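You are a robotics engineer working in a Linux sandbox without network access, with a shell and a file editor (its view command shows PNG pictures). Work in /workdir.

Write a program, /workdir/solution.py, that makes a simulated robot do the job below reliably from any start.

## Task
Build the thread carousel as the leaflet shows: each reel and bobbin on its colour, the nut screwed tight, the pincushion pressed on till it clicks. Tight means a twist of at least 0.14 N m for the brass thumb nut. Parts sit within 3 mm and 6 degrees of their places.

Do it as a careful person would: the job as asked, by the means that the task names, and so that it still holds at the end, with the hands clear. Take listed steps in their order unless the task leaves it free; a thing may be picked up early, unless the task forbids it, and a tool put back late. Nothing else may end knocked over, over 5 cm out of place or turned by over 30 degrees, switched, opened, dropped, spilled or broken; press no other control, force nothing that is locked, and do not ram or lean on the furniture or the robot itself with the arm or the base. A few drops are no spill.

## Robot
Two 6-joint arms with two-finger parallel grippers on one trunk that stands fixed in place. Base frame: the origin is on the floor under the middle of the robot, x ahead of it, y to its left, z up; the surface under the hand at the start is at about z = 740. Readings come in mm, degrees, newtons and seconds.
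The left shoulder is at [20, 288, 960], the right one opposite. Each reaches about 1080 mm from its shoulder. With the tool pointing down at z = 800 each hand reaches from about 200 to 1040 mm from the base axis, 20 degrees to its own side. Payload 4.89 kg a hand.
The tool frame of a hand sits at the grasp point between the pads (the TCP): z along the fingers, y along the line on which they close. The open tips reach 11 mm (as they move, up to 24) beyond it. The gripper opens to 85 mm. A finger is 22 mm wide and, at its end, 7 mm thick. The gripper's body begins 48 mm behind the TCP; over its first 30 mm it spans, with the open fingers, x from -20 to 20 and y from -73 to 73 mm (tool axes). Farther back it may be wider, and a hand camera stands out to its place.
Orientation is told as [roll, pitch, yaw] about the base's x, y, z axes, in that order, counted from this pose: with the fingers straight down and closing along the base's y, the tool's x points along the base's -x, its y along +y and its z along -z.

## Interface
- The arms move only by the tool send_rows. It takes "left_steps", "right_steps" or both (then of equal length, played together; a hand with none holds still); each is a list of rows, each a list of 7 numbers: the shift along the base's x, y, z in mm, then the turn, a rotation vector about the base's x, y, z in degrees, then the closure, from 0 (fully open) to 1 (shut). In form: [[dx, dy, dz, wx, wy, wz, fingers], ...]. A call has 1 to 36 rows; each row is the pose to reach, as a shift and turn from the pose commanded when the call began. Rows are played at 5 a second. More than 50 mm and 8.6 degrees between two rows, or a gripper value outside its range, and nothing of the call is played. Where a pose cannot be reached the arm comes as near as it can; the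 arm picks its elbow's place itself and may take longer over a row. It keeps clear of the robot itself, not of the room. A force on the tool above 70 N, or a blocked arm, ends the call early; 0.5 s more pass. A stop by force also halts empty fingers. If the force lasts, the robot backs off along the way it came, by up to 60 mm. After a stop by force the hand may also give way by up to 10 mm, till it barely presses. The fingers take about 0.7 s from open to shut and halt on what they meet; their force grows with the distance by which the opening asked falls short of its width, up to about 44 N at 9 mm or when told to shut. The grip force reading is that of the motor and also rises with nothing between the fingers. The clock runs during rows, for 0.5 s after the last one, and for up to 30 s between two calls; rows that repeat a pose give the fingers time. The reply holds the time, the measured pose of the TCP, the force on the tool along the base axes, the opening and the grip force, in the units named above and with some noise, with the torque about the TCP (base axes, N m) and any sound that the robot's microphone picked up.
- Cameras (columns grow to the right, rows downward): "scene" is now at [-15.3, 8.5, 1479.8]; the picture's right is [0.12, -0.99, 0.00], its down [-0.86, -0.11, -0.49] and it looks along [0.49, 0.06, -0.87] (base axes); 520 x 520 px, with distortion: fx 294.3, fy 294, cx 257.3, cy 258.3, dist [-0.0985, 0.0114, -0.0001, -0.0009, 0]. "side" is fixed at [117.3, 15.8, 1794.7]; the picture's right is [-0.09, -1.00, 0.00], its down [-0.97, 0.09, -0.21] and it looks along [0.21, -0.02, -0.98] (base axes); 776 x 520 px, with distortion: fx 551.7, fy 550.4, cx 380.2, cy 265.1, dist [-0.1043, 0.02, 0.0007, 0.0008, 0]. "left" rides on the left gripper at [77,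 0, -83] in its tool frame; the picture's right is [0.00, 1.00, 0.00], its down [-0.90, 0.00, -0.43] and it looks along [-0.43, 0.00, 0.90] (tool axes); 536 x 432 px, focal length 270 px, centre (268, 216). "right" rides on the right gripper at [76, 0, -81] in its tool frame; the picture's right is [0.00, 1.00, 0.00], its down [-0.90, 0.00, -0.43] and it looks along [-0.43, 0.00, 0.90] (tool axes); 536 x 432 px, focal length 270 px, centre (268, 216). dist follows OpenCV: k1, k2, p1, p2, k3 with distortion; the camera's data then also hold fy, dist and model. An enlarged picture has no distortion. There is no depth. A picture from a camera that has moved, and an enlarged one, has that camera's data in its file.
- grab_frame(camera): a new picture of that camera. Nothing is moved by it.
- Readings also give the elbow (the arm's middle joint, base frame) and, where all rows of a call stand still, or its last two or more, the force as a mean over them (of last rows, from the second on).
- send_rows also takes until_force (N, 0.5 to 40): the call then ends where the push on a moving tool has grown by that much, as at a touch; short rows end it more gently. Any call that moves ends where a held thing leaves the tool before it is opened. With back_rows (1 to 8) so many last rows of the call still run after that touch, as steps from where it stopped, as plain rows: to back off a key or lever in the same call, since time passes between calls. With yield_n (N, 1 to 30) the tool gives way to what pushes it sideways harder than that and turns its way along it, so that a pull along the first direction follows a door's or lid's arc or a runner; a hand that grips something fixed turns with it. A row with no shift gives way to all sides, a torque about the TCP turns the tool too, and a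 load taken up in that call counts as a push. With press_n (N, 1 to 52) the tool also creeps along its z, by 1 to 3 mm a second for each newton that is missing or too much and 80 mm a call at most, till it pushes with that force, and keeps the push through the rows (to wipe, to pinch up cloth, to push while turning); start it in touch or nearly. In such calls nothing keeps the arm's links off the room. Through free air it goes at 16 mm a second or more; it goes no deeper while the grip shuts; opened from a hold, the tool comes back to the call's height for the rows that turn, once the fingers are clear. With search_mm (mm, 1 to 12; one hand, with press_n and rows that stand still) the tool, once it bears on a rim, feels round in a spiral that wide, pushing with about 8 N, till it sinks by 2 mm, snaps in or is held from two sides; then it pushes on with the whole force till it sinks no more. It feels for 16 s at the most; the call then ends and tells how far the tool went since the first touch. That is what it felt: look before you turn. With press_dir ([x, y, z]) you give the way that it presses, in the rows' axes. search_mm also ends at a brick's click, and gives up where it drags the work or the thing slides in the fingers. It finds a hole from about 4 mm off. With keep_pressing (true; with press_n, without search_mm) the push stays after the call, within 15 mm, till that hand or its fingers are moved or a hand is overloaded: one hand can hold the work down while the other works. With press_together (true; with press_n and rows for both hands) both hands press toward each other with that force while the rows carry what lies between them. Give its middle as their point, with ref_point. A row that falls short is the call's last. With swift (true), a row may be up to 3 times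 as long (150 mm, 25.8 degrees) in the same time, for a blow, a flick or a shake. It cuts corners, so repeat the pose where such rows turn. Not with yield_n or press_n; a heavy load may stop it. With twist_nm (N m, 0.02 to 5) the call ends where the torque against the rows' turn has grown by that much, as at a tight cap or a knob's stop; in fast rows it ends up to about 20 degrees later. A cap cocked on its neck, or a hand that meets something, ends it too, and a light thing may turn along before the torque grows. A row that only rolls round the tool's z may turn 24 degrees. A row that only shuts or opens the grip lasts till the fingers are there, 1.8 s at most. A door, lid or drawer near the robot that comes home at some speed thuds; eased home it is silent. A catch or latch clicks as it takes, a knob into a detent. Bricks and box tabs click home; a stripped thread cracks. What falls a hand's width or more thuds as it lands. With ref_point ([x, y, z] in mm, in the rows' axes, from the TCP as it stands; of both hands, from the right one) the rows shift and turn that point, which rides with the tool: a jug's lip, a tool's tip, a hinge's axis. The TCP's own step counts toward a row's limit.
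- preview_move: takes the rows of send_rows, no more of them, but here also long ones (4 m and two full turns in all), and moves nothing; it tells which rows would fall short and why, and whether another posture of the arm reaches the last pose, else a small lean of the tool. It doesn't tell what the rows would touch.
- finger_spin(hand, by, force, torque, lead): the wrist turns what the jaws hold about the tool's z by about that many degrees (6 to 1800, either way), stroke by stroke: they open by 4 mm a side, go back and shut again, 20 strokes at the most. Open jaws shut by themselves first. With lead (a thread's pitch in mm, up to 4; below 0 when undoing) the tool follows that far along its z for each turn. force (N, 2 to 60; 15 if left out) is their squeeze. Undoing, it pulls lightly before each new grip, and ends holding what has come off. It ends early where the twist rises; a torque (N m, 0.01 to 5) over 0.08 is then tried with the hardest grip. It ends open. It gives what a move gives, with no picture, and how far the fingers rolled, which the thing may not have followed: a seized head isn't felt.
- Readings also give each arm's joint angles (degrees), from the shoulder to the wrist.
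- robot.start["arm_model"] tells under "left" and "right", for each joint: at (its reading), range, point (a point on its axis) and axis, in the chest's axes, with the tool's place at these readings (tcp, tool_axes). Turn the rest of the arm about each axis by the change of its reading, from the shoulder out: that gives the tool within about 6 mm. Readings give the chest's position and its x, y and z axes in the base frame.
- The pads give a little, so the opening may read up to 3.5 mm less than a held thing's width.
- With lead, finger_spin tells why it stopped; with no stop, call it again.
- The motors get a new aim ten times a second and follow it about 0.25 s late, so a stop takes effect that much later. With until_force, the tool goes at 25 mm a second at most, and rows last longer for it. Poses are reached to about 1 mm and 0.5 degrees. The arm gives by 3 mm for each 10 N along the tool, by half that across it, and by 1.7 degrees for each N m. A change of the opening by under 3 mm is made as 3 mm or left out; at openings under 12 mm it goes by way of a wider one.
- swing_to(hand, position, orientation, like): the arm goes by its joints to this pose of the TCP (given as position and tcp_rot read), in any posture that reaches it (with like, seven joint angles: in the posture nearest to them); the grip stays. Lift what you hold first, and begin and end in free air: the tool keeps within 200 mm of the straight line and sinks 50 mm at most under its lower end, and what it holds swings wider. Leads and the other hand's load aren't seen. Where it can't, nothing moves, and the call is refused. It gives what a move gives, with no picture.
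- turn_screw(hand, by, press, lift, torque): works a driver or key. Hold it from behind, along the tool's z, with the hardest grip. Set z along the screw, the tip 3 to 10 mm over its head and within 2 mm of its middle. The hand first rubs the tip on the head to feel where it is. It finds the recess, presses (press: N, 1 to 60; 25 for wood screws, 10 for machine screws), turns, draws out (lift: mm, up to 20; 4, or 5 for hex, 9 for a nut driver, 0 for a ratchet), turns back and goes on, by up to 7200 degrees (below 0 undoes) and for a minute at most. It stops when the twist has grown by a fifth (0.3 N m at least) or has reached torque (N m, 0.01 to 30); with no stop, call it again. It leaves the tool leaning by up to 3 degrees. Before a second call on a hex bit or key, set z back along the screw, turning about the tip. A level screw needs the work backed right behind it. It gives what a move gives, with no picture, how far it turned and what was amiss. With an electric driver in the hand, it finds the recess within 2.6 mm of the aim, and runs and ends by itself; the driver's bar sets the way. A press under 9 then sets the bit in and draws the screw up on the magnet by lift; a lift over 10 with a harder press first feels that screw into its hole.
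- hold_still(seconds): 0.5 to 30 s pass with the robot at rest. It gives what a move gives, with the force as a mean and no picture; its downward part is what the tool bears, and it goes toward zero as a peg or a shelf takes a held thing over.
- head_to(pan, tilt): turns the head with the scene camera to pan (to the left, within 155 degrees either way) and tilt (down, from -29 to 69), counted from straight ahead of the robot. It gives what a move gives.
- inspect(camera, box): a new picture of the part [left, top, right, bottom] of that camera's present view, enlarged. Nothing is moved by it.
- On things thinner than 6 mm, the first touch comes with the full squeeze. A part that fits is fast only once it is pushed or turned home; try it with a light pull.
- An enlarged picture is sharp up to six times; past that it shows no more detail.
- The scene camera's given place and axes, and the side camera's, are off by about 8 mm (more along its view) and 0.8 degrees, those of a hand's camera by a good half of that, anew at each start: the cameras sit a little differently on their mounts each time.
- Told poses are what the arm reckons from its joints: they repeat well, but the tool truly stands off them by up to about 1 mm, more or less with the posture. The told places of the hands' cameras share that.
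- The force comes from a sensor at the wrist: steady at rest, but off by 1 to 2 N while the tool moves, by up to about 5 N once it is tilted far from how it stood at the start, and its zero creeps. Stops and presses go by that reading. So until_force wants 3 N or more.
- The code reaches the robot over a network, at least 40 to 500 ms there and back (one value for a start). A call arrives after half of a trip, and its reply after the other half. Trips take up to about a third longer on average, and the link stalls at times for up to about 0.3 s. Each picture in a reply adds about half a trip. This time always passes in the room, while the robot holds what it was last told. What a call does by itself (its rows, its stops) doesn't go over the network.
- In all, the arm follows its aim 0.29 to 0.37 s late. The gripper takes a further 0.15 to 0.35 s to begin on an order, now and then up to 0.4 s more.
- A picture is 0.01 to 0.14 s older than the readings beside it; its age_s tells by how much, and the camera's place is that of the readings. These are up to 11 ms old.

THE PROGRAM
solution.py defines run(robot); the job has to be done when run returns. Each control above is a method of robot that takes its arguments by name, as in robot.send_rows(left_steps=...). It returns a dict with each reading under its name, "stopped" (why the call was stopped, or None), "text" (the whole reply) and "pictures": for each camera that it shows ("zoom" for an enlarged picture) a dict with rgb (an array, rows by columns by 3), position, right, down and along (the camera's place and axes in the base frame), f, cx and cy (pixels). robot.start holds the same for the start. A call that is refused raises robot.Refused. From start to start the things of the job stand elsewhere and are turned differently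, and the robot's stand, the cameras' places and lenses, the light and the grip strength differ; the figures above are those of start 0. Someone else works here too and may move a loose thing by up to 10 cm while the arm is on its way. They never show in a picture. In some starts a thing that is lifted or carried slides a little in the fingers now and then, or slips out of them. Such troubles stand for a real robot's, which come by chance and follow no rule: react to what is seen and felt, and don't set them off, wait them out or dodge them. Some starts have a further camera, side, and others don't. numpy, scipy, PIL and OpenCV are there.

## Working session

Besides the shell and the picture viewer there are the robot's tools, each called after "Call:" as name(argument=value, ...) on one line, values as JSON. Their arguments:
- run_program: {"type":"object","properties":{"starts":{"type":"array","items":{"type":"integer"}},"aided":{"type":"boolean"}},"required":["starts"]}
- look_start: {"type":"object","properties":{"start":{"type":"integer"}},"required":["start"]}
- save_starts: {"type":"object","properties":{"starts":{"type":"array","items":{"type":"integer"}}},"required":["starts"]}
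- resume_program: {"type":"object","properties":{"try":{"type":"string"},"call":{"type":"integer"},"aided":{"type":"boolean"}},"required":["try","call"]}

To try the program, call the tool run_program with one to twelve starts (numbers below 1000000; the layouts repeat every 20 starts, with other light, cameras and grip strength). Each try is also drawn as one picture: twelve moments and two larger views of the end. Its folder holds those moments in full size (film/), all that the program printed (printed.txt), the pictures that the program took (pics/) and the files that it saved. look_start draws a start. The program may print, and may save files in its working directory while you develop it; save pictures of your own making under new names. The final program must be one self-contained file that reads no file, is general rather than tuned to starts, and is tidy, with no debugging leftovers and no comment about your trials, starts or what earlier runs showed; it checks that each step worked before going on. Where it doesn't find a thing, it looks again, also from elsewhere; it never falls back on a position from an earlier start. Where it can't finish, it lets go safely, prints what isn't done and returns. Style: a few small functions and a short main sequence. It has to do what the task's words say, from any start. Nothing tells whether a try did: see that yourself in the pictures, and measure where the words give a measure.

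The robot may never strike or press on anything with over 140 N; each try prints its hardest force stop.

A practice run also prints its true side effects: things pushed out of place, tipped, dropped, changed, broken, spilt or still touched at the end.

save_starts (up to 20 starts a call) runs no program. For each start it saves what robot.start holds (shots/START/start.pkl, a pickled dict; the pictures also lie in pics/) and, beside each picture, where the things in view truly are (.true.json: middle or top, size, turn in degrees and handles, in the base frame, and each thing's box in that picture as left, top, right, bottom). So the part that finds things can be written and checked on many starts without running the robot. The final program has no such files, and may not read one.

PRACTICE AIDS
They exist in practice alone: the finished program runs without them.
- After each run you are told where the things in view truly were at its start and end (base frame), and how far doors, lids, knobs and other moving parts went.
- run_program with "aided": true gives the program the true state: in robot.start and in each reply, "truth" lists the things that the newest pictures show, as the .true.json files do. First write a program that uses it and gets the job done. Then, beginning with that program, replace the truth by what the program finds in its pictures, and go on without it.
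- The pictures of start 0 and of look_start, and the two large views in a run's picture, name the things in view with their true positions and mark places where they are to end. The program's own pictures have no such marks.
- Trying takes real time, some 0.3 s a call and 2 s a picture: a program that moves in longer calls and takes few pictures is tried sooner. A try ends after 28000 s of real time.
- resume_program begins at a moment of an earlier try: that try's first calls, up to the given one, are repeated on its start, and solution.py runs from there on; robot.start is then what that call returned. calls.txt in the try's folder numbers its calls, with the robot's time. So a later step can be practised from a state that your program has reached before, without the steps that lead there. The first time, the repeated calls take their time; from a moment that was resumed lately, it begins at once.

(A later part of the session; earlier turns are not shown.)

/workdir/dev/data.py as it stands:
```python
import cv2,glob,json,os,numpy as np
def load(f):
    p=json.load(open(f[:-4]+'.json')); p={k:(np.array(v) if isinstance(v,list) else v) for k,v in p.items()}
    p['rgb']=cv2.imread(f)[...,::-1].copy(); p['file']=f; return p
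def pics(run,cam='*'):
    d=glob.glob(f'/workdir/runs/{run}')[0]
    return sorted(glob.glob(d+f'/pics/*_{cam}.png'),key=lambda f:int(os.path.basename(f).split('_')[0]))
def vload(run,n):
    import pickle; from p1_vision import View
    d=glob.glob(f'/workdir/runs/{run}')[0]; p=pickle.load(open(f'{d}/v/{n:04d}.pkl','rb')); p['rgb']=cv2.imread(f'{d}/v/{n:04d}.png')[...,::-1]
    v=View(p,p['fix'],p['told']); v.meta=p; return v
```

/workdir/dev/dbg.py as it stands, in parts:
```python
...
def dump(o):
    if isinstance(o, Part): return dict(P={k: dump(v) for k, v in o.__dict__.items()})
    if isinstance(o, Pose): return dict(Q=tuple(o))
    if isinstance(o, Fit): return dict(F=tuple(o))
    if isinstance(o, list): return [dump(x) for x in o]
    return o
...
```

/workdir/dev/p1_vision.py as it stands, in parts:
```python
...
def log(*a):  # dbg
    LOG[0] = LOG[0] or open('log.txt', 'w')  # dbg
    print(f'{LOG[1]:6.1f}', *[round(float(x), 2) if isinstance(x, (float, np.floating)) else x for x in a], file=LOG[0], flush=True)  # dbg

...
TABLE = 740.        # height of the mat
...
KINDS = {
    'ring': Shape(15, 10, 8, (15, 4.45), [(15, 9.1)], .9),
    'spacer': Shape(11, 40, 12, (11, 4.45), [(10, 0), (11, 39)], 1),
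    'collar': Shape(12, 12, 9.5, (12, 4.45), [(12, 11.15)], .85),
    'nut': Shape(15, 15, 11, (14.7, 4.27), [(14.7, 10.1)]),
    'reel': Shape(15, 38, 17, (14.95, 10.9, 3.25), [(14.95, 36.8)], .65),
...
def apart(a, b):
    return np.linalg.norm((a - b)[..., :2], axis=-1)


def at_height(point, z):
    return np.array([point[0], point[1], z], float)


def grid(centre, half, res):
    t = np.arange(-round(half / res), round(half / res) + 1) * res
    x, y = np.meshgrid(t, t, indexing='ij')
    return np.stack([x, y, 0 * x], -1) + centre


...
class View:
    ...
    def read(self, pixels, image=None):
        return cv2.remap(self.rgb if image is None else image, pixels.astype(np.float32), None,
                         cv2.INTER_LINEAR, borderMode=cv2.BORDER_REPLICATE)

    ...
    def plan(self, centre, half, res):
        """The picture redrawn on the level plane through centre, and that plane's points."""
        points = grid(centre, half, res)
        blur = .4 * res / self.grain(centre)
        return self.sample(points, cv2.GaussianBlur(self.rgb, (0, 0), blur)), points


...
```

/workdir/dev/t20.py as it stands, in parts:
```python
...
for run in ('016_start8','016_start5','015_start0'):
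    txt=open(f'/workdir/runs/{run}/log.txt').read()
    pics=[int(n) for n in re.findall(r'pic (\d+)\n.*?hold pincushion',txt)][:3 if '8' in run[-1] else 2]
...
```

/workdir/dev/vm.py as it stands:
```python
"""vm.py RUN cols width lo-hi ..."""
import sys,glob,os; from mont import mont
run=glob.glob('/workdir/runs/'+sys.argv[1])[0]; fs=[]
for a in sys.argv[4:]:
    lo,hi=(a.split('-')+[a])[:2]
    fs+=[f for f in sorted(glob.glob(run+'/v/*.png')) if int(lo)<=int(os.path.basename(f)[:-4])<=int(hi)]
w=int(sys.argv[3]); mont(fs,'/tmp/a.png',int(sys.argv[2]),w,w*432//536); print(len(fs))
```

View /tmp/a.png

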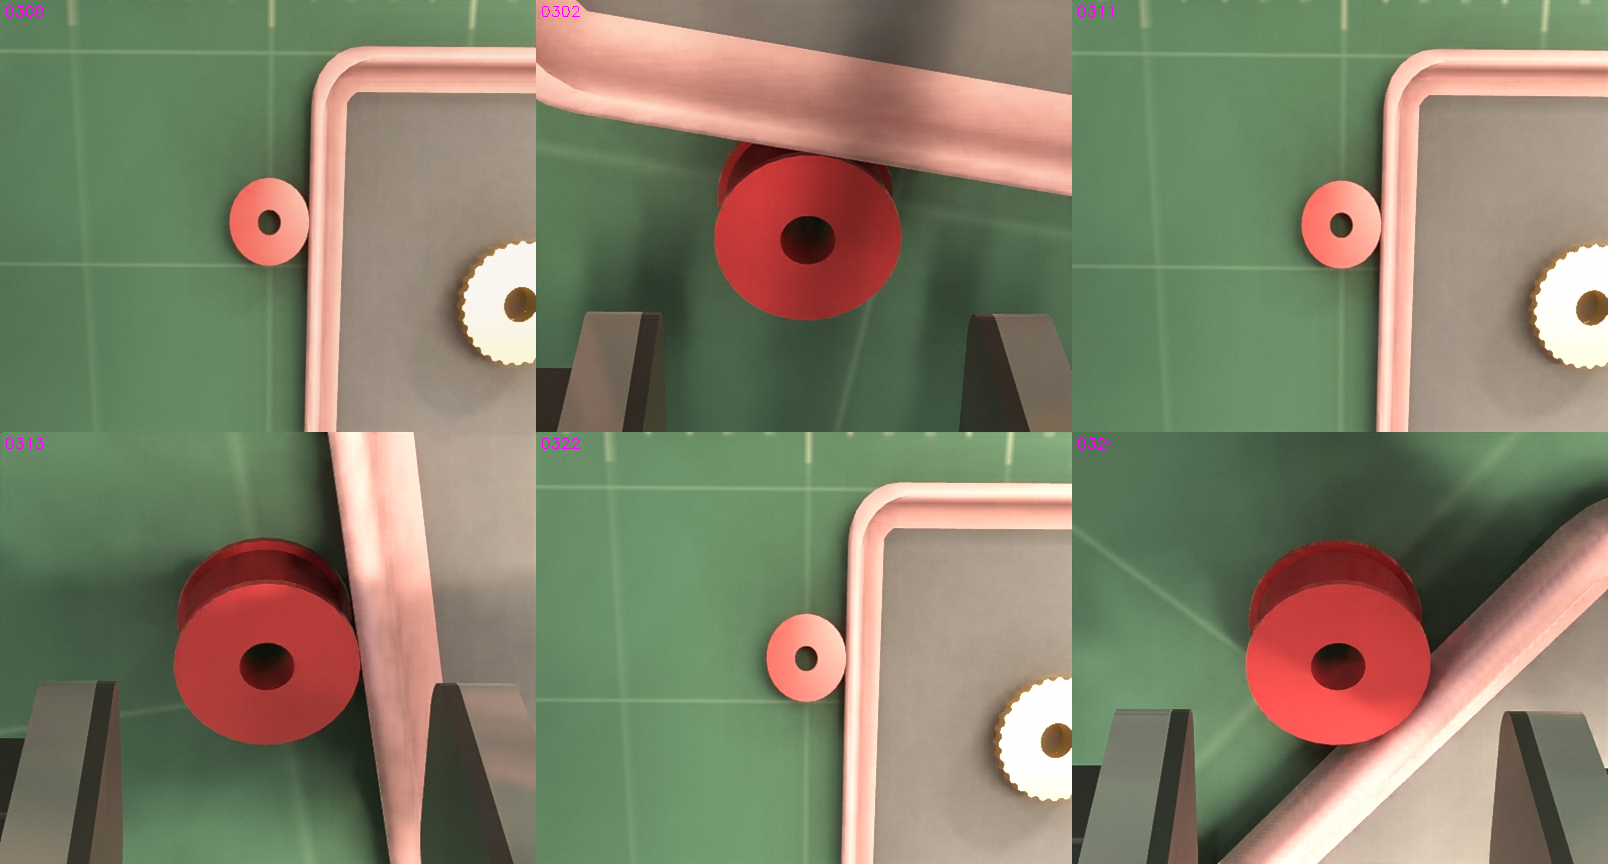

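```bash
cd /workdir/dev; cat > t21.py <<'E'
import glob,re,pickle,numpy as np,cv2,os
from p5_steps import *
import p1_vision; 
from data import vload
out=[]
for d in sorted(glob.glob('/workdir/runs/01[7-9]_*')):
    L=open(d+'/log.txt').read().split('\n'); step=None; want=False; n=None
    for l in L:
        if 'STEP' in l: step=l.split('STEP')[1].strip()
        if 'FETCH' in l: want=True; n=None
        if want and ' pic ' in l: n=int(l.split()[-1])
        if want and n and ' fit [' in l:
            top=np.array(l.split('[')[1].split(']')[0].split(),float); want=False
            kind=step.split()[-1]
            if kind in ('bobbin','ring','collar','nut'):
                v=vload(os.path.basename(d),n)
                im,pts=v.plan(at_height(top,TABLE+13),45,.75)
                out.append((os.path.basename(d),n,kind,top,im))
        if 'TROUBLE' in l: want=False
pickle.dump(out,open('rims.pkl','wb')); print(len(out))
ims=[o[4].astype(np.uint8)[...,::-1].copy() for o in out]
for i,m in enumerate(ims): cv2.putText(m,str(i),(2,10),0,.35,(255,0,255))
while len(ims)%14: ims.append(ims[0]*0)
cv2.imwrite('/tmp/a.png',np.vstack([np.hstack(ims[i:i+14]) for i in range(0,len(ims),14)]))
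E
python3 t21.py
```

```text
Traceback (most recent call last):
  File "/workdir/dev/t21.py", line 7, in <module>
    L=open(d+'/log.txt').read().split('\n'); step=None; want=False; n=None
      ~~~~^^^^^^^^^^^^^^
FileNotFoundError: [Errno 2] No such file or directory: '/workdir/runs/017_start0/log.txt'
```

View /tmp/a.png

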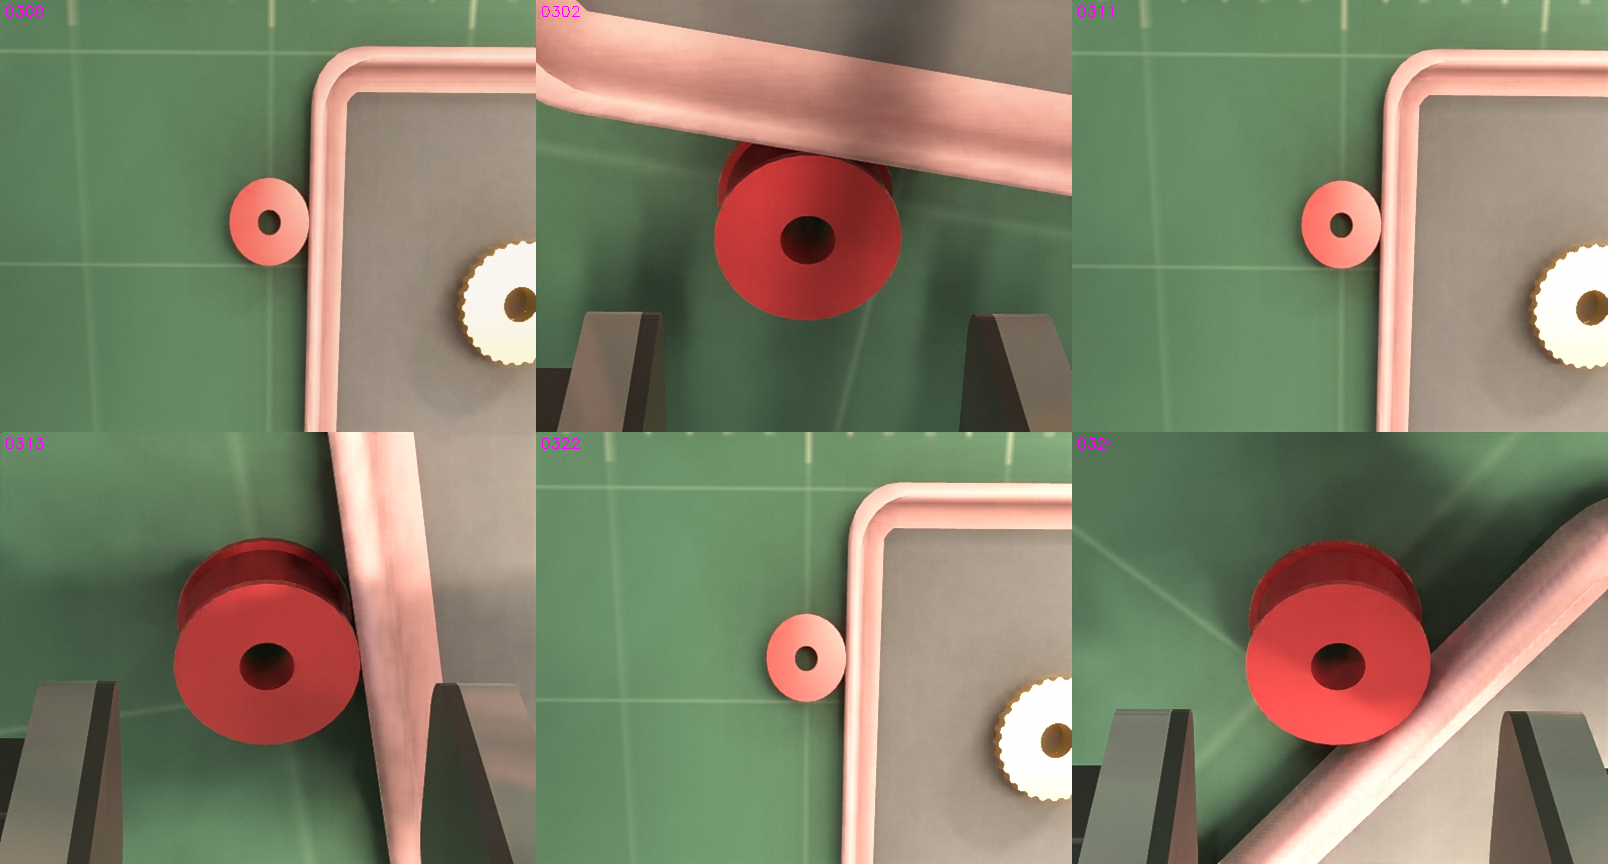

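```bash
cd /workdir/dev; sed -i "s#01\[7-9\]_\*')):#01[4-9]_*')):\n    if not os.path.exists(d+'/log.txt') or not os.path.exists(d+'/v'): continue#" t21.py; python3 t21.py
```

```text
138
```

View /tmp/a.png

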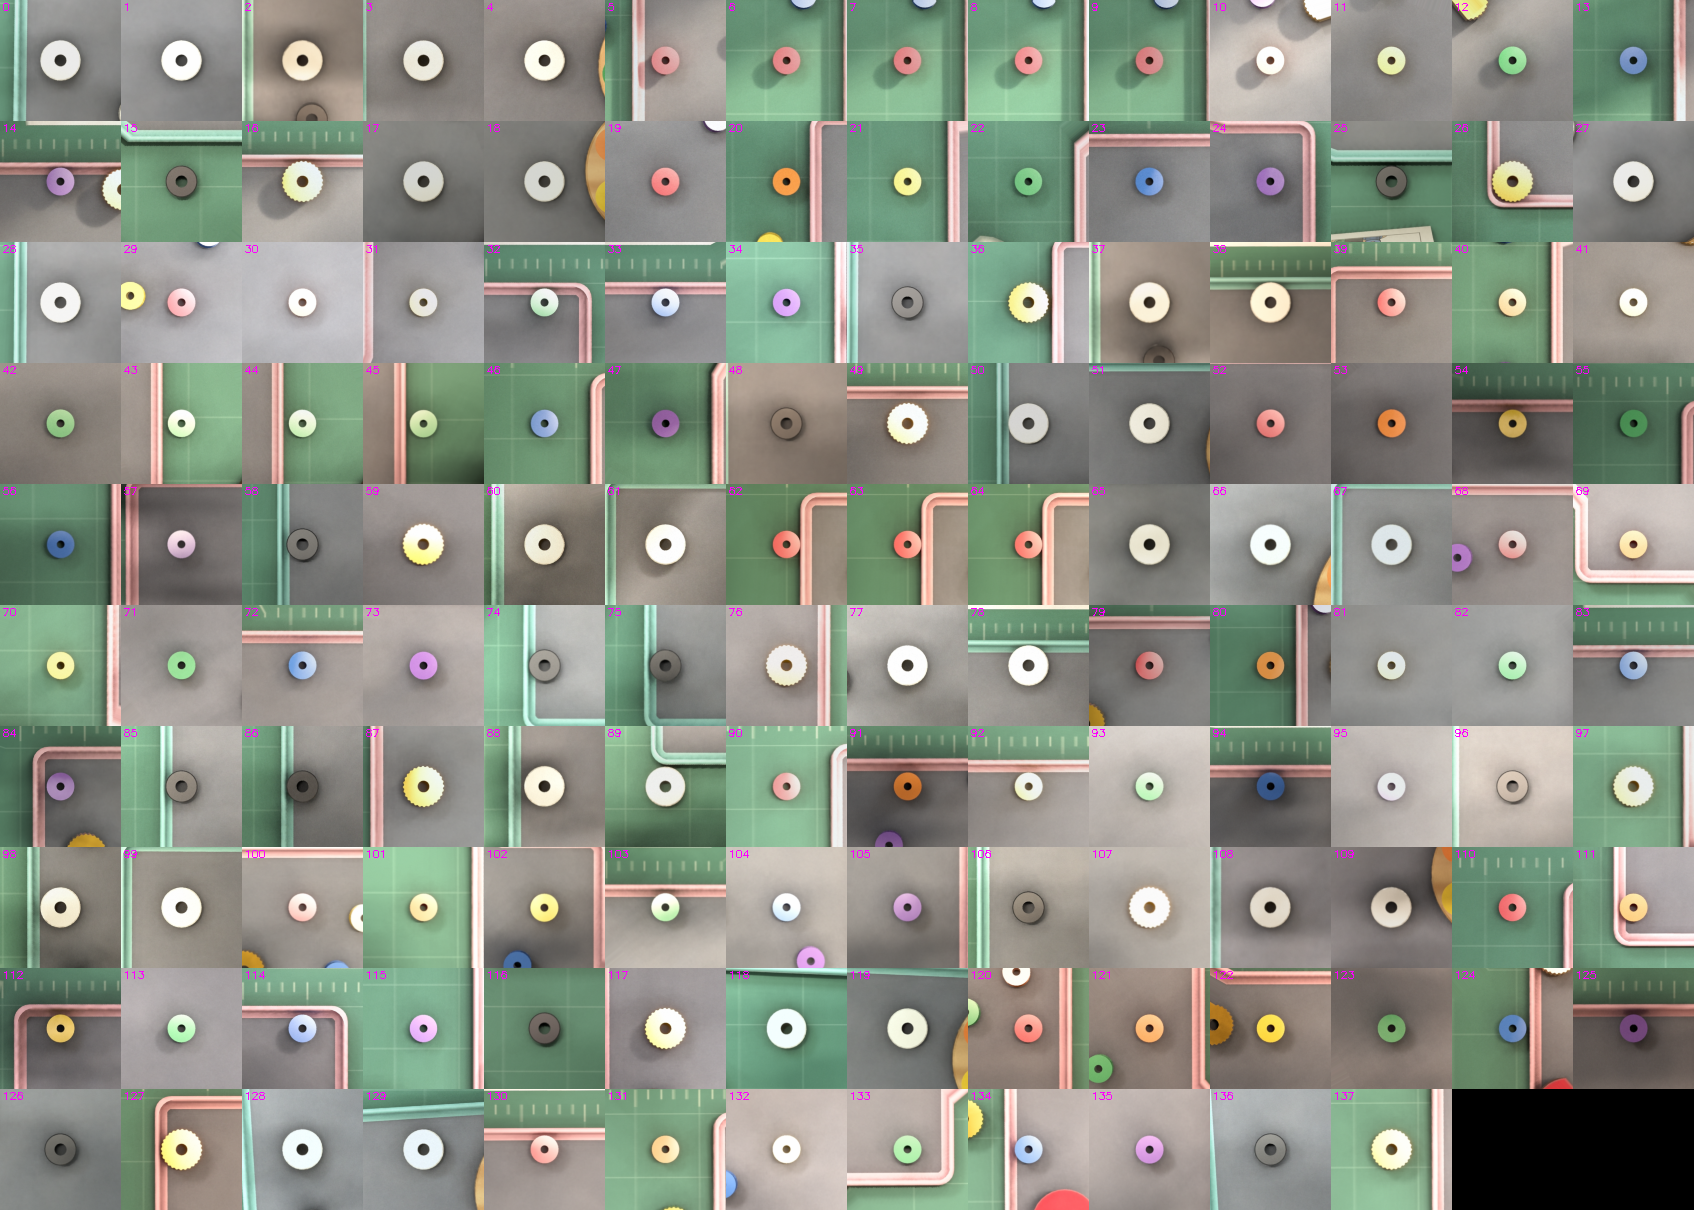

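```bash
cd /workdir/dev; cat > t22.py <<'E'
import pickle,numpy as np,cv2
from p5_steps import *
out=pickle.load(open('rims.pkl','rb')); ims=[]
for i,(d,n,kind,top,im) in enumerate(out):
    r=KINDS[kind].radius; pts=grid(0,45,.75)
    sm=cv2.medianBlur(im.astype(np.uint8),5).astype(np.float32)
    g=np.log(sm+20)
    e=np.hypot(cv2.Sobel(g,-1,1,0),cv2.Sobel(g,-1,0,1)).max(-1)/8
    m=((e>.055)&(apart(pts,0)>r+2.5)).astype(np.uint8)
    m=cv2.morphologyEx(m,cv2.MORPH_CLOSE,np.ones((11,11)))
    x=im.astype(np.uint8)[...,::-1].copy(); x[m>0]=x[m>0]//2+np.array([127,0,0],np.uint8)
    cv2.putText(x,str(i),(2,10),0,.35,(255,0,255)); ims.append(x)
while len(ims)%14: ims.append(ims[0]*0)
cv2.imwrite('/tmp/a.png',np.vstack([np.hstack(ims[i:i+14]) for i in range(0,len(ims),14)]))
E
python3 t22.py
```

```text
(no output)
```

View /tmp/a.png

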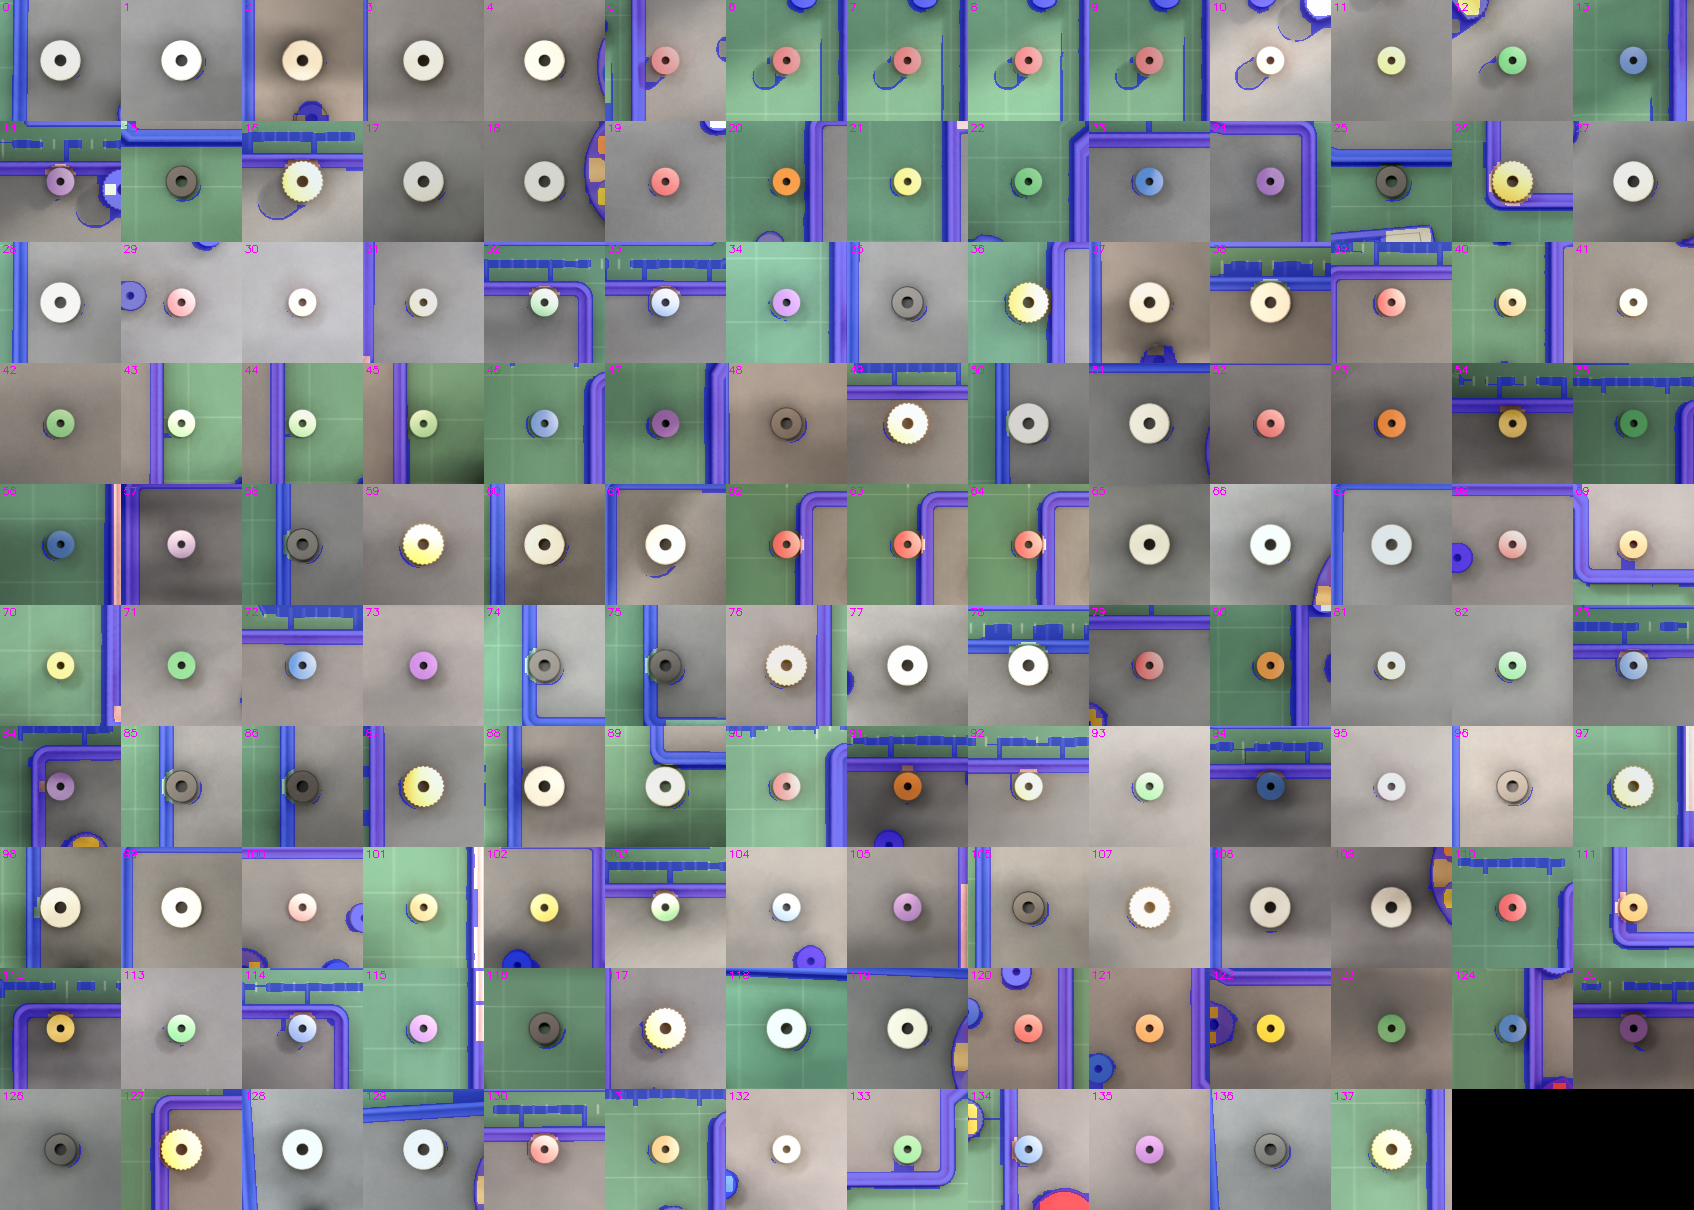

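```bash
cd /workdir; for s in 2 15; do echo == $s; awk '/STEP the collar/{f=1} /STEP the nut/{f=0} f' runs/019_start$s/log.txt | cut -c1-200 | grep -v "choose.*\[... " | head -48; done
```

```text
== 2
 754.2 STEP the collar
 754.2    choose left 0.0 23.08 [406.87  30.94 959.46] 0.0 0.0
 754.2    choose left 0.0 22.45 [410.85  30.94 961.78] 0.0 20.0
 754.2    choose left 0.0 22.53 [402.88  30.94 961.78] 0.0 -20.0
 754.2    choose left 0.24 13.52 [361.71 166.55 772.32] -20.0 0
 754.2    choose right 0.0 23.08 [406.87  30.94 959.46] 60.0 0.0
 754.2    choose right 0.0 22.53 [408.86  34.4  961.78] 60.0 20.0
 754.2    choose right 0.0 22.45 [404.87  27.49 961.78] 60.0 -20.0
 754.2    choose right 0.0 17.94 [361.71 166.55 772.32] 60.0 0
 754.2   FETCH left
 754.2    choose left 0.0 91.12 [435.71 166.65 980.  ] 0.0 0
 759.4   move right [ 430.  -369.5 1060. ] 0 0 err [0.2 0.2 0.1] [ 0.2  0.  -0.1] F [-0.8  0.5 -0.6] w 28.4 
 761.8   move left [435.71 166.65 980.  ] 0.0 0 err [-0.31 -0.65 -0.5 ] [-0.1  0.3  0.2] F [-1.2  0.2 -0.1] w 32.8 
 761.8    pic 449
 761.8    spot 12 [(0.59, array([ 0.34, -0.25,  0.  ])), (0.18, array([8.84, 1.4 , 0.  ]))]
 761.8    fit [362.09 166.27 757.81] [ 0.38 -0.28 -0.05] 0.82
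 761.8    choose left 0.0 23.08 [406.87  30.94 959.46] 0.0 0.0
 761.8    choose left 0.0 22.45 [410.85  30.94 961.78] 0.0 20.0
 761.8    choose left 0.0 22.53 [402.88  30.94 961.78] 0.0 -20.0
 761.8    choose left 11.49 6.24 [362.09 166.27 772.27] 0.0 0
 765.6   move left [362.09 166.27 803.77] 0.0 0 err [-0.29  0.03  0.53] [-0.2  0.3  0.2] F [-1.1 -0.8 -0.6] w 32.8 
 765.6    pic 451
 765.6    spot 12 [(0.69, array([-0.92, -0.32,  0.  ])), (0.11, array([ 3.89, -0.86,  0.  ]))]
 765.6    fit [361.56 165.96 757.24] [-0.54 -0.3  -0.57] 0.91
 767.9   move left [361.56 165.96 784.2 ] 0.0 0 err [ 0.24  0.24 -0.5 ] [-0.2  0.3  0.2] F [-1.1 -0.5 -0.3] w 32.8 
 769.9   move left [361.56 165.96 771.7 ] 0.0 0 err [0.44 0.44 0.4 ] [-0.2  0.3  0.2] F [-0.8 -0.4 -0.4] w 32.8 
 777.6 TROUBLE the collar the fingers did not close on it
 779.6   move left [361.59 165.85 980.08] 0.03 0.09 err [-0.19 -0.05 -0.38] [ 0.    0.01 -0.03] F [-1.5 -0.4 -0.6] w 31.6 
 779.6    choose left 0.0 58.99 [480.86  31.05 980.  ] 0.0 0
 781.8   move left [480.86  31.05 980.  ] 0.0 0 err [-0.36  0.05 -1.2 ] [ 0.1 -0.1  0. ] F [-1.1 -0.5 -0.8] w 31.6 
 781.8    pic 458
 781.8    carousel [array([408.27,  31.16, 853.5 ])]
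 784.9   move left [365.15 305.87 995.84] 0 13.5 err [-0.25 -0.37 -0.04] [0.  0.  0.2] F [-1.3 -0.8 -0.7] w 85.2 
 784.9    pic 460
 788.5   move left [372.49 178.35 990.  ] 75 -12.5 err [ 0.41 -0.45  0.4 ] [ 0.1 -0.1  0.1] F [-1.   0.2 -1. ] w 85.2 
 788.5    pic 462
 792.1   move left [416.02 305.87 983.68] 0 0 err [-0.22  0.03 -0.48] [-0.1  0.1  0. ] F [-1.2 -0.6 -0.3] w 85.2 
 792.1    pic 464
 795.7   move left [373.19 432.85 990.  ] -75 -12.5 err [ 0.21 -0.45 -0.2 ] [ 0.  -0.1 -0.1] F [-0.8 -0.5  0.2] w 85.2 
 795.7    pic 466
 795.7    part collar None [360.94 168.64 757.75] 76 0.08 0.0 [ 2.23  4.   71.33]
 795.7    choose left 0.06 23.08 [408.27  31.16 959.46] -80.0 0.0
 795.7    choose left 0.06 22.45 [408.96  27.23 961.78] -80.0 20.0
 795.7    choose left 0.06 22.53 [407.58  35.08 961.78] -80.0 -20.0
 795.7    choose left 0.12 32.62 [360.94 168.64 772.21] -80.0 0
 795.7    choose right 0.0 23.08 [408.27  31.16 959.46] 0.0 0.0
 795.7    choose right 0.0 22.45 [412.26  31.16 961.78] 0.0 20.0
 795.7    choose right 0.0 22.53 [404.28  31.16 961.78] 0.0 -20.0
== 15
 891.1 STEP the collar
 891.1    choose left 0.0 23.08 [410.83  97.8  959.46] 0.0 0.0
 891.1    choose left 0.0 22.45 [414.82  97.8  961.78] 0.0 20.0
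 891.1    choose left 0.0 22.53 [406.84  97.8  961.78] 0.0 -20.0
 891.1    choose left 0.0 15.57 [495.48 215.41 769.95] 0.0 0
 891.1    choose right 0.0 23.08 [410.83  97.8  959.46] -60.0 0.0
 891.1    choose right 0.0 22.53 [412.82  94.35 961.78] -60.0 20.0
 891.1    choose right 0.0 22.45 [408.84 101.26 961.78] -60.0 -20.0
 891.1    choose right 0.12 11.2 [495.48 215.41 769.95] -70.0 0
 891.1   FETCH left
 891.1    choose left 0.0 99.0 [569.52 213.27 980.  ] 0.0 0
 897.0   move right [ 430.   -301.96 1060.  ] 0 0 err [ 0.4  -0.04  0.5 ] [0.1 0.2 0.2] F [ 0.   1.6 -0.1] w 28.3 
 899.9   move left [569.52 213.27 980.  ] 0.0 0 err [-0.62  0.23 -0.1 ] [ 0.1  0.  -0.1] F [ 0.3 -0.3  0.4] w 32.9 
 899.9    pic 468
 899.9    spot 12 [(0.61, array([0.12, 0.49, 0.  ])), (0.17, array([0.17, 8.43, 0.  ]))]
 899.9    fit [495.78 215.82 755.49] [0.3  0.41 0.  ] 0.77
 899.9    choose left 0.0 23.08 [410.83  97.8  959.46] 0.0 0.0
 899.9    choose left 0.0 22.45 [414.82  97.8  961.78] 0.0 20.0
 899.9    choose left 0.0 22.53 [406.84  97.8  961.78] 0.0 -20.0
 899.9    choose left 9.59 15.57 [495.78 215.82 769.96] 0.0 0
 904.5   move left [495.78 215.82 801.46] 0.0 0 err [-0.48 -0.22  0.64] [ 0.  -0.1 -0.1] F [ 0.1 -0.6  0.6] w 32.9 
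 904.5    pic 470
 904.5    spot 12 [(0.73, array([ 1.  , -0.39,  0.  ])), (0.18, array([-5.39,  1.65,  0.  ]))]
 904.5    fit [496.21 215.47 756.59] [ 0.42 -0.35  1.1 ] 0.91
 907.3   move left [496.21 215.47 783.55] 0.0 0 err [0.29 0.13 0.15] [ 0.  -0.1 -0.1] F [ 0.3 -0.4  0.8] w 32.9 
 909.8   move left [496.21 215.47 771.05] 0.0 0 err [-0.01  0.03  0.05] [ 0.  -0.1 -0.1] F [ 0.5 -0.2  0.5] w 32.9 
 917.5 TROUBLE the collar the fingers did not close on it
 919.8   move left [496.17 215.38 980.04] -0.01 -0.05 err [ 0.03  0.02 -0.24] [ 0.   -0.05  0.11] F [ 0.1 -0.2  0.1] w 31.9 
 919.8    choose left 0.0 59.04 [484.87  95.66 980.  ] 0.0 0
 921.8   move left [484.87  95.66 980.  ] 0.0 0 err [-0.07  0.14 -0.1 ] [0. 0. 0.] F [ 0.1 -0.2  0.7] w 31.9 
 921.8    pic 477
 921.8    carousel [array([411.48,  97.27, 853.5 ]), array([467.96, 207.03, 853.5 ])]
 925.4   move left [370.34 370.89 993.1 ] 0 13.5 err [-0.34  0.01  0.1 ] [0.2 0.1 0.2] F [1.1 0.1 1.1] w 85.2 
 925.4    pic 479
 929.5   move left [380.33 246.49 990.  ] 75 -12.5 err [0.77 0.71 0.3 ] [ 0.2 -0.1  0.1] F [ 0.8 -0.4  0.6] w 85.2 
 929.5    pic 481
 933.6   move left [421.85 370.89 981.05] 0 0 err [-0.35 -0.09 -0.25] [-0.1 -0.2  0. ] F [ 0.3 -0.4  0.4] w 85.2 
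 933.6    pic 483
 937.7   move left [376.18 498.47 990.  ] -75 -12.5 err [ 0.12 -0.27 -0.1 ] [0.1 0.2 0. ] F [-0.3 -0.6  0. ] w 85.2 
 937.7    pic 485
 937.7    part collar None [496.25 217.77 755.2 ] 130 0.09 0.0 [ 1.71  3.   67.24]
 937.7    choose left 0.06 23.08 [411.48  97.27 959.46] -80.0 0.0
 937.7    choose left 0.06 22.45 [412.17  93.34 961.78] -80.0 20.0
 937.7    choose left 0.06 22.53 [410.79 101.2  961.78] -80.0 -20.0
 937.7    choose left 0.12 23.53 [496.25 217.77 769.66] -80.0 0
 937.7    choose right 0.0 23.08 [411.48  97.27 959.46] 0.0 0.0
 937.7    choose right 0.0 22.45 [415.47  97.27 961.78] 0.0 20.0
 937.7    choose right 0.0 22.53 [407.49  97.27 961.78] 0.0 -20.0
```

```bash
cd /workdir; awk '/STEP the green bobbin/{f=1} /STEP the blue bobbin/{f=0} f' runs/019_start10/log.txt | cut -c1-200 | grep -E "FETCH|TROUBLE|MISSED|hold|pic|fit|colour|wheel|STOP" | head -120
```

```text
 742.1   FETCH right
 745.7    pic 400
 745.7    fit [726.98 -83.01 757.66] [0.62 0.42 0.03] 0.92
 749.5    pic 402
 749.5    fit [726.17 -83.03 758.52] [-0.8  -0.02  0.86] 0.89
 759.6    pic 408
 759.6    hold bobbin 0.63 [-1.86 -0.04 17.9 ] moved [ 0.05 -0.08  0.29] [0.75 0.22 0.28] [-0.81 -0.21] 0.9
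 766.6    pic 411
 766.6    wheel -92.44 (np.float64(268.0), np.float32(0.4502303))
 766.6    fit [775.53 164.54 853.47] [-0.78 -1.34 -0.03] 0.76
 768.7    pic 413
 768.7    fit [775.77 163.92 852.29] [ 0.24 -0.62 -1.18] 0.99
 768.7    colour green [0.0, 0.0, 0.0, 0.92, 0.0, 0.0]
 770.5    pic 415
 770.5    hold bobbin 0.47 [ 0.78 -0.   18.92] moved [2.64 0.04 1.02] [-0.16 -2.12 -0.02] [-1.71  0.35] 0.54
 774.0   move right [775.36 156.46 885.69] -90.0 20.85 err [ 0.64 -0.76 12.41] [-0.2  -0.05  0.4 ] F [ 0.1 -2.3  2.1] w 20.3 STOP
 774.0 MISSED
 776.7    pic 420
 776.7    hold bobbin 0.49 [ 0.89 -0.01 18.78] moved [ 0.11 -0.   -0.14] [-0.5   0.02 -0.19] [-1.69 -0.69] 0.51
 780.3   move right [775.36 157.97 885.59] -90.0 20.31 err [-0.56  0.93 14.31] [0.1  0.39 0.  ] F [-0.5  0.1  2.6] w 20.3 STOP
 780.3 MISSED
 782.9    pic 425
 782.9    hold bobbin 0.49 [ 1.05 -0.01 18.66] moved [ 0.15 -0.01 -0.12] [-3.55 -0.25 -1.17] [-1.93 -3.53] 0.55
 786.5   move right [775.32 156.2  885.87] -90.0 16.57 err [ 0.08 -0.8  10.73] [-0.4  -0.27 -0.1 ] F [ 0.  -1.1  2. ] w 20.3 STOP
 786.5 MISSED
 789.1    pic 430
 789.1    hold bobbin 0.47 [ 1.43 -0.02 18.04] moved [ 0.39 -0.   -0.62] [ 2.25 -0.74  0.76] [-3.14  2.55] 0.51
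 792.8   move right [776.38 157.41 884.88] -90.0 18.95 err [ 0.72 -0.91 13.32] [-0.1  -0.25 -0.1 ] F [ 0.  -2.7  2.1] w 20.3 STOP
 792.8 MISSED
 795.5    pic 435
 795.5    hold bobbin 0.47 [ 1.28 -0.04 18.3 ] moved [-0.15 -0.02  0.26] [-1.17  0.89 -0.43] [-1.87 -1.1 ] 0.52
 799.3   move right [774.17 156.43 885.33] -90.0 17.7 err [ 1.03 -1.23 11.47] [ 0.1  0.  -0.1] F [ 0.3 -0.7  1.3] w 20.3 STOP
 799.3 MISSED
 801.9    pic 440
 801.9    hold bobbin 0.49 [ 1.24 -0.04 18.4 ] moved [-0.05  0.    0.1 ] [-1.71 -0.3  -0.5 ] [-2.46 -1.77] 0.53
 805.6   move right [774.1  158.38 885.64] -90.0 15.92 err [-0.2  -0.28 11.96] [-0.2   0.08  0.  ] F [ 0.2 -1.7  2.8] w 20.3 STOP
 805.6 MISSED
 808.3    pic 445
 808.3    hold bobbin 0.47 [ 1.35 -0.05 18.24] moved [ 0.11 -0.01 -0.16] [0.22 0.68 0.04] [-1.97  0.04] 0.5
 812.0   move right [776.68 156.85 885.43] -90.0 16.14 err [ 0.52 -0.35 11.77] [ 0.1  -0.04  0.  ] F [-0.1 -1.3  2. ] w 20.3 STOP
 812.0 MISSED
 813.3 TROUBLE the green bobbin its hole does not go over the tip
 830.0   move right [684.74  31.8  764.14] -90.0 16.14 err [ 0.26  0.6  10.16] [-0.3   0.16 -0.2 ] F [0.5 0.1 2.2] w 20.3 STOP
 843.2    pic 459
 843.2   FETCH left
 846.6    pic 461
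 846.6 TROUBLE the green bobbin it is no longer where it was
 848.9    pic 463
 856.5    pic 466
 860.2    pic 468
 864.0    pic 470
 867.7    pic 472
 867.7   FETCH right
 872.9    pic 474
 872.9    fit [685.04  23.49 752.6 ] [-0.26 -0.32  0.02] 0.93
 877.0    pic 476
 877.0    fit [685.18  24.66 753.74] [0.15 1.18 1.14] 0.96
 887.6    pic 482
 887.6    hold bobbin 0.72 [-1.93 -0.03 17.67] moved [-0.33  0.38  0.52] [ 0.58 -0.24  0.21] [-0.24  0.62] 0.91
 890.1    pic 484
 890.1    wheel 265.5 (np.float64(265.0), np.float32(0.5064226))
 890.1    fit [778.31 163.78 853.47] [ 0.04 -0.54 -0.03] 0.69
 892.2    pic 486
 892.2    fit [777.93 163.41 852.17] [-0.38 -0.37 -1.3 ] 0.99
 892.2    colour green [0.0, 0.0, 0.0, 0.92, 0.0, 0.0]
 894.0    pic 488
 894.0    hold bobbin 0.5 [ 1.3  -0.07 18.07] moved [ 3.22 -0.04  0.4 ] [-4.2  -0.88 -1.38] [-1.09 -4.51] 0.54
 897.4   move right [777.74 157.13 885.16] -90.0 16.2 err [ 0.76 -0.93 11.64] [ 0.  -0.4  0. ] F [-0.3 -0.7  1.9] w 20.3 STOP
 897.4 MISSED
 900.1    pic 493
 900.1    hold bobbin 0.49 [ 1.82 -0.08 17.38] moved [ 0.53 -0.02 -0.69] [-0.83 -0.94 -0.21] [-2.06 -0.96] 0.51
 903.9   move right [777.56 158.45 884.44] -90.0 15.34 err [ 0.44 -0.75 13.86] [-0.3   0.36 -0.1 ] F [-1.  -1.3  2. ] w 20.3 STOP
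 903.9 MISSED
 906.7    pic 498
 906.7    hold bobbin 0.47 [ 1.58 -0.08 17.68] moved [-0.24  0.    0.3 ] [ 0.9  -0.08  0.26] [-2.14  1.28] 0.5
 910.2   move right [777.54 155.54 884.69] -90.0 16.28 err [ 0.26 -0.44 11.61] [ 0.2  -0.08  0.  ] F [-0.4 -1.   2.6] w 20.3 STOP
 910.2 MISSED
 912.9    pic 503
 912.9    hold bobbin 0.49 [ 1.74 -0.08 17.49] moved [ 0.15 -0.   -0.19] [-0.9   0.5  -0.27] [-2.03 -0.86] 0.51
 916.6   move right [778.86 157.81 884.57] -90.0 15.34 err [-0.26 -0.41 13.03] [-0.1  -0.14 -0.1 ] F [ 0.1 -0.8  2.7] w 20.3 STOP
 916.6 MISSED
 919.3    pic 508
 919.3    hold bobbin 0.45 [ 1.59 -0.08 17.67] moved [-0.15  0.01  0.18] [ 0.84 -0.14  0.24] [-1.79  0.92] 0.5
 922.9   move right [776.4  156.25 884.68] -90.0 16.22 err [ 0.4  -0.15 12.22] [0.   0.38 0.2 ] F [-0.7 -0.7  2. ] w 20.3 STOP
 922.9 MISSED
 925.6    pic 513
 925.6    hold bobbin 0.48 [ 1.82 -0.08 17.37] moved [ 0.23 -0.01 -0.3 ] [-0.75 -0.05 -0.21] [-1.45 -0.66] 0.51
 929.5   move right [776.4  157.73 884.42] -90.0 15.44 err [ 0.6  -0.63 12.68] [ 0.   -0.34 -0.1 ] F [-0.4 -2.7  1.8] w 20.3 STOP
 929.5 MISSED
 932.2    pic 518
 932.2    hold bobbin 0.49 [ 1.72 -0.08 17.5 ] moved [-0.1   0.    0.13] [ 0.04 -0.44  0.03] [-2.28  0.19] 0.52
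 935.9   move right [778.72 156.38 884.57] -90.0 15.49 err [ 0.68 -0.58 11.13] [-0.1  -0.29 -0.1 ] F [-0.3 -1.1  1. ] w 20.3 STOP
 935.9 MISSED
 937.2 TROUBLE the green bobbin its hole does not go over the tip
 954.1   move right [684.62  31.84 763.4 ] -90.0 15.49 err [-0.32  0.56 10.6 ] [0.1  0.01 0.  ] F [ 0.  -0.4  1.7] w 20.3 STOP
 968.9    pic 532
 968.9   FETCH left
 972.3    pic 534
 972.3 TROUBLE the green bobbin it is no longer where it was
 975.5    pic 536
 983.0    pic 539
 986.8    pic 541
 990.5    pic 543
 994.2    pic 545
 994.2   FETCH right
1000.4    pic 547
1000.4    fit [684.16  24.   752.04] [0.32 0.27 0.01] 0.91
1004.5    pic 549
1004.5    fit [683.52  24.64 753.71] [-0.64  0.64  1.67] 0.95
1014.8    pic 555
1014.8    hold bobbin 0.66 [-2.37 -0.01 17.76] moved [-0.11  0.22  0.61] [0.73 0.35 0.27] [0.35 0.78] 0.93
1017.2    pic 557
1017.2    wheel 270.0 (np.float64(269.5), np.float32(0.46237963))
1017.2    fit [774.63 164.17 853.47] [-0.73 -0.93 -0.03] 0.68
1019.4    pic 559
1019.4    fit [774.69 164.06 852.  ] [ 0.06 -0.11 -1.48] 0.99
1019.4    colour green [0.0, 0.0, 0.0, 0.92, 0.0, 0.0]
1021.2    pic 561
1021.2    hold bobbin 0.48 [ 1.09 -0.11 17.69] moved [ 3.45 -0.1  -0.07] [-1.42  0.19 -0.52] [ 0.62 -1.33] 0.49
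1025.1   move right [774.88 157.2  884.34] -90.0 19.27 err [ 1.12 -1.6  12.66] [ 0.   -0.07  0.3 ] F [-0.6 -1.   2.4] w 20.3 STOP
```

```bash
cd /workdir/dev; python3 vm.py 019_start10 3 536 408 413 415 420 488 561; cat t20.py | head -40; grep -h " hold " ../runs/019*/log.txt | python3 -c "
import sys,re,collections,numpy as np
D=collections.defaultdict(list)
for l in sys.stdin:
    k=re.search(r'hold ([a-z ]+?) [0-9]',l).group(1); v=[np.array(x.split(),float) for x in re.findall(r'\[([^\]]*)\]',l)]
    D[k].append((float(re.search(r'[a-z] ([0-9.]+) \[',l).group(1)),float(l.split()[-1]),*v[1],*v[2]))
for k,v in D.items():
    v=np.array(v); print(k,len(v),'score',np.percentile(v[:,0],[0,10,50]).round(2),'sup',np.percentile(v[:,1],[0,10,50]).round(2),'moved max',abs(v[:,2:]).max(0).round(1),'p90',np.percentile(abs(v[:,2:]),90,axis=0).round(1))
"
```

```text
6
from data import *; from p5_steps import *; import re, itertools
S=[]
for run in ('016_start8','016_start5','015_start0'):
    txt=open(f'/workdir/runs/{run}/log.txt').read()
    pics=[int(n) for n in re.findall(r'pic (\d+)\n.*?hold pincushion',txt)][:3 if '8' in run[-1] else 2]
    m=[None,*re.findall(r'pic (\d+)\n.*?spot.*\n.*fit \[(.*?)\]',txt[:txt.index('hold pincushion')])[-1]]
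    a=vload(run,pics[0]); c=vload(run,int(m[1])); top=np.array(m[2].split(),float)
    S.append((c,top,a,[vload(run,n) for n in pics]))
def test(sh):
    out=[];zs=[]
    for c,top,a,vs in S:
        f=refine([c],sh,spot(c,sh,top,6)[0][1],rise=1.5); dz=(f.top[2]-27-740+2.5)%5-2.5; zs.append(dz)
        ray=unit(f.top-c.eye); true=f.top-ray*dz/ray[2]
        h=a.meta['hold'][0]+c.meta['tool'].T@(true-top)
        for v in vs:
            T=v.meta['tool']; t=v.meta['tcp']+T@h; ax=T@a.meta['hold'][1]
            s,p=spot(v,sh,t,10,ax)[0]; g=refine([v],sh,p,ax,lean=6); g=refine([v],sh,spot(v,sh,g.top,10,g.axis)[0][1],g.axis,lean=6)
            out.append([(T.T@(g.top-t))[2],np.degrees(T.T@(g.axis-ax))[0],(T.T@(g.top-t-sh.height*(g.axis-ax)))[0],s,g.support])
    out=np.array(out); print(sh[3:],'dz %.2f'%np.mean(zs),'[z tilt bx s sup]',out.mean(0),'sd',out.std(0)[:3])
b=KINDS['pincushion']; test(b)
for bu,(r,d),ch in itertools.product((8,9,10),((20,26),(20,25.3),(20,26.7)),(.8,1.5,2.2)): test(b._replace(bulge=bu,arcs=[(r,d)],chamfer=ch))
ring 46 score [0.5  0.54 0.66] sup [0.76 0.88 0.93] moved max [1.1 0.6 0.9 1.1 0.8 0.7] p90 [0.3 0.4 0.3 0.6 0.6 0.3]
large turntable 31 score [0.44 0.51 0.59] sup [0.68 0.72 0.8 ] moved max [2.  0.6 1.4 0.2 0.2 0.2] p90 [0.6 0.4 0.4 0.2 0.1 0.2]
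reel 133 score [0.49 0.64 0.69] sup [0.88 0.92 0.96] moved max [2.4 1.  4.5 2.4 0.8 0.9] p90 [0.3 0.3 0.4 0.4 0.3 0. ]
spacer 22 score [0.62 0.63 0.66] sup [0.86 0.87 0.94] moved max [1.  0.3 0.9 0.3 1.  0. ] p90 [0.7 0.3 0.8 0.2 0.6 0. ]
small turntable 22 score [0.35 0.5  0.54] sup [0.52 0.56 0.65] moved max [0.6 0.8 0.6 0.6 0.6 0.2] p90 [0.3 0.6 0.4 0.6 0.4 0.1]
bobbin 147 score [0.3  0.48 0.63] sup [0.43 0.52 0.91] moved max [ 3.4  0.8  4.9 29.   2.1 24.5] p90 [0.9 0.4 1.3 0.9 0.6 0.3]
collar 20 score [0.48 0.51 0.58] sup [0.73 0.85 0.92] moved max [0.7 0.7 1.  1.1 0.9 0. ] p90 [0.6 0.5 0.8 0.5 0.4 0. ]
nut 25 score [0.4  0.41 0.51] sup [0.63 0.65 0.7 ] moved max [0.7 0.5 0.9 0.6 1.2 0.2] p90 [0.5 0.2 0.4 0.3 0.7 0.1]
pincushion 24 score [0.5  0.52 0.55] sup [0.57 0.62 0.69] moved max [1.  0.8 1.2 2.1 1.  0.8] p90 [0.6 0.4 1.1 1.2 0.5 0. ]
```

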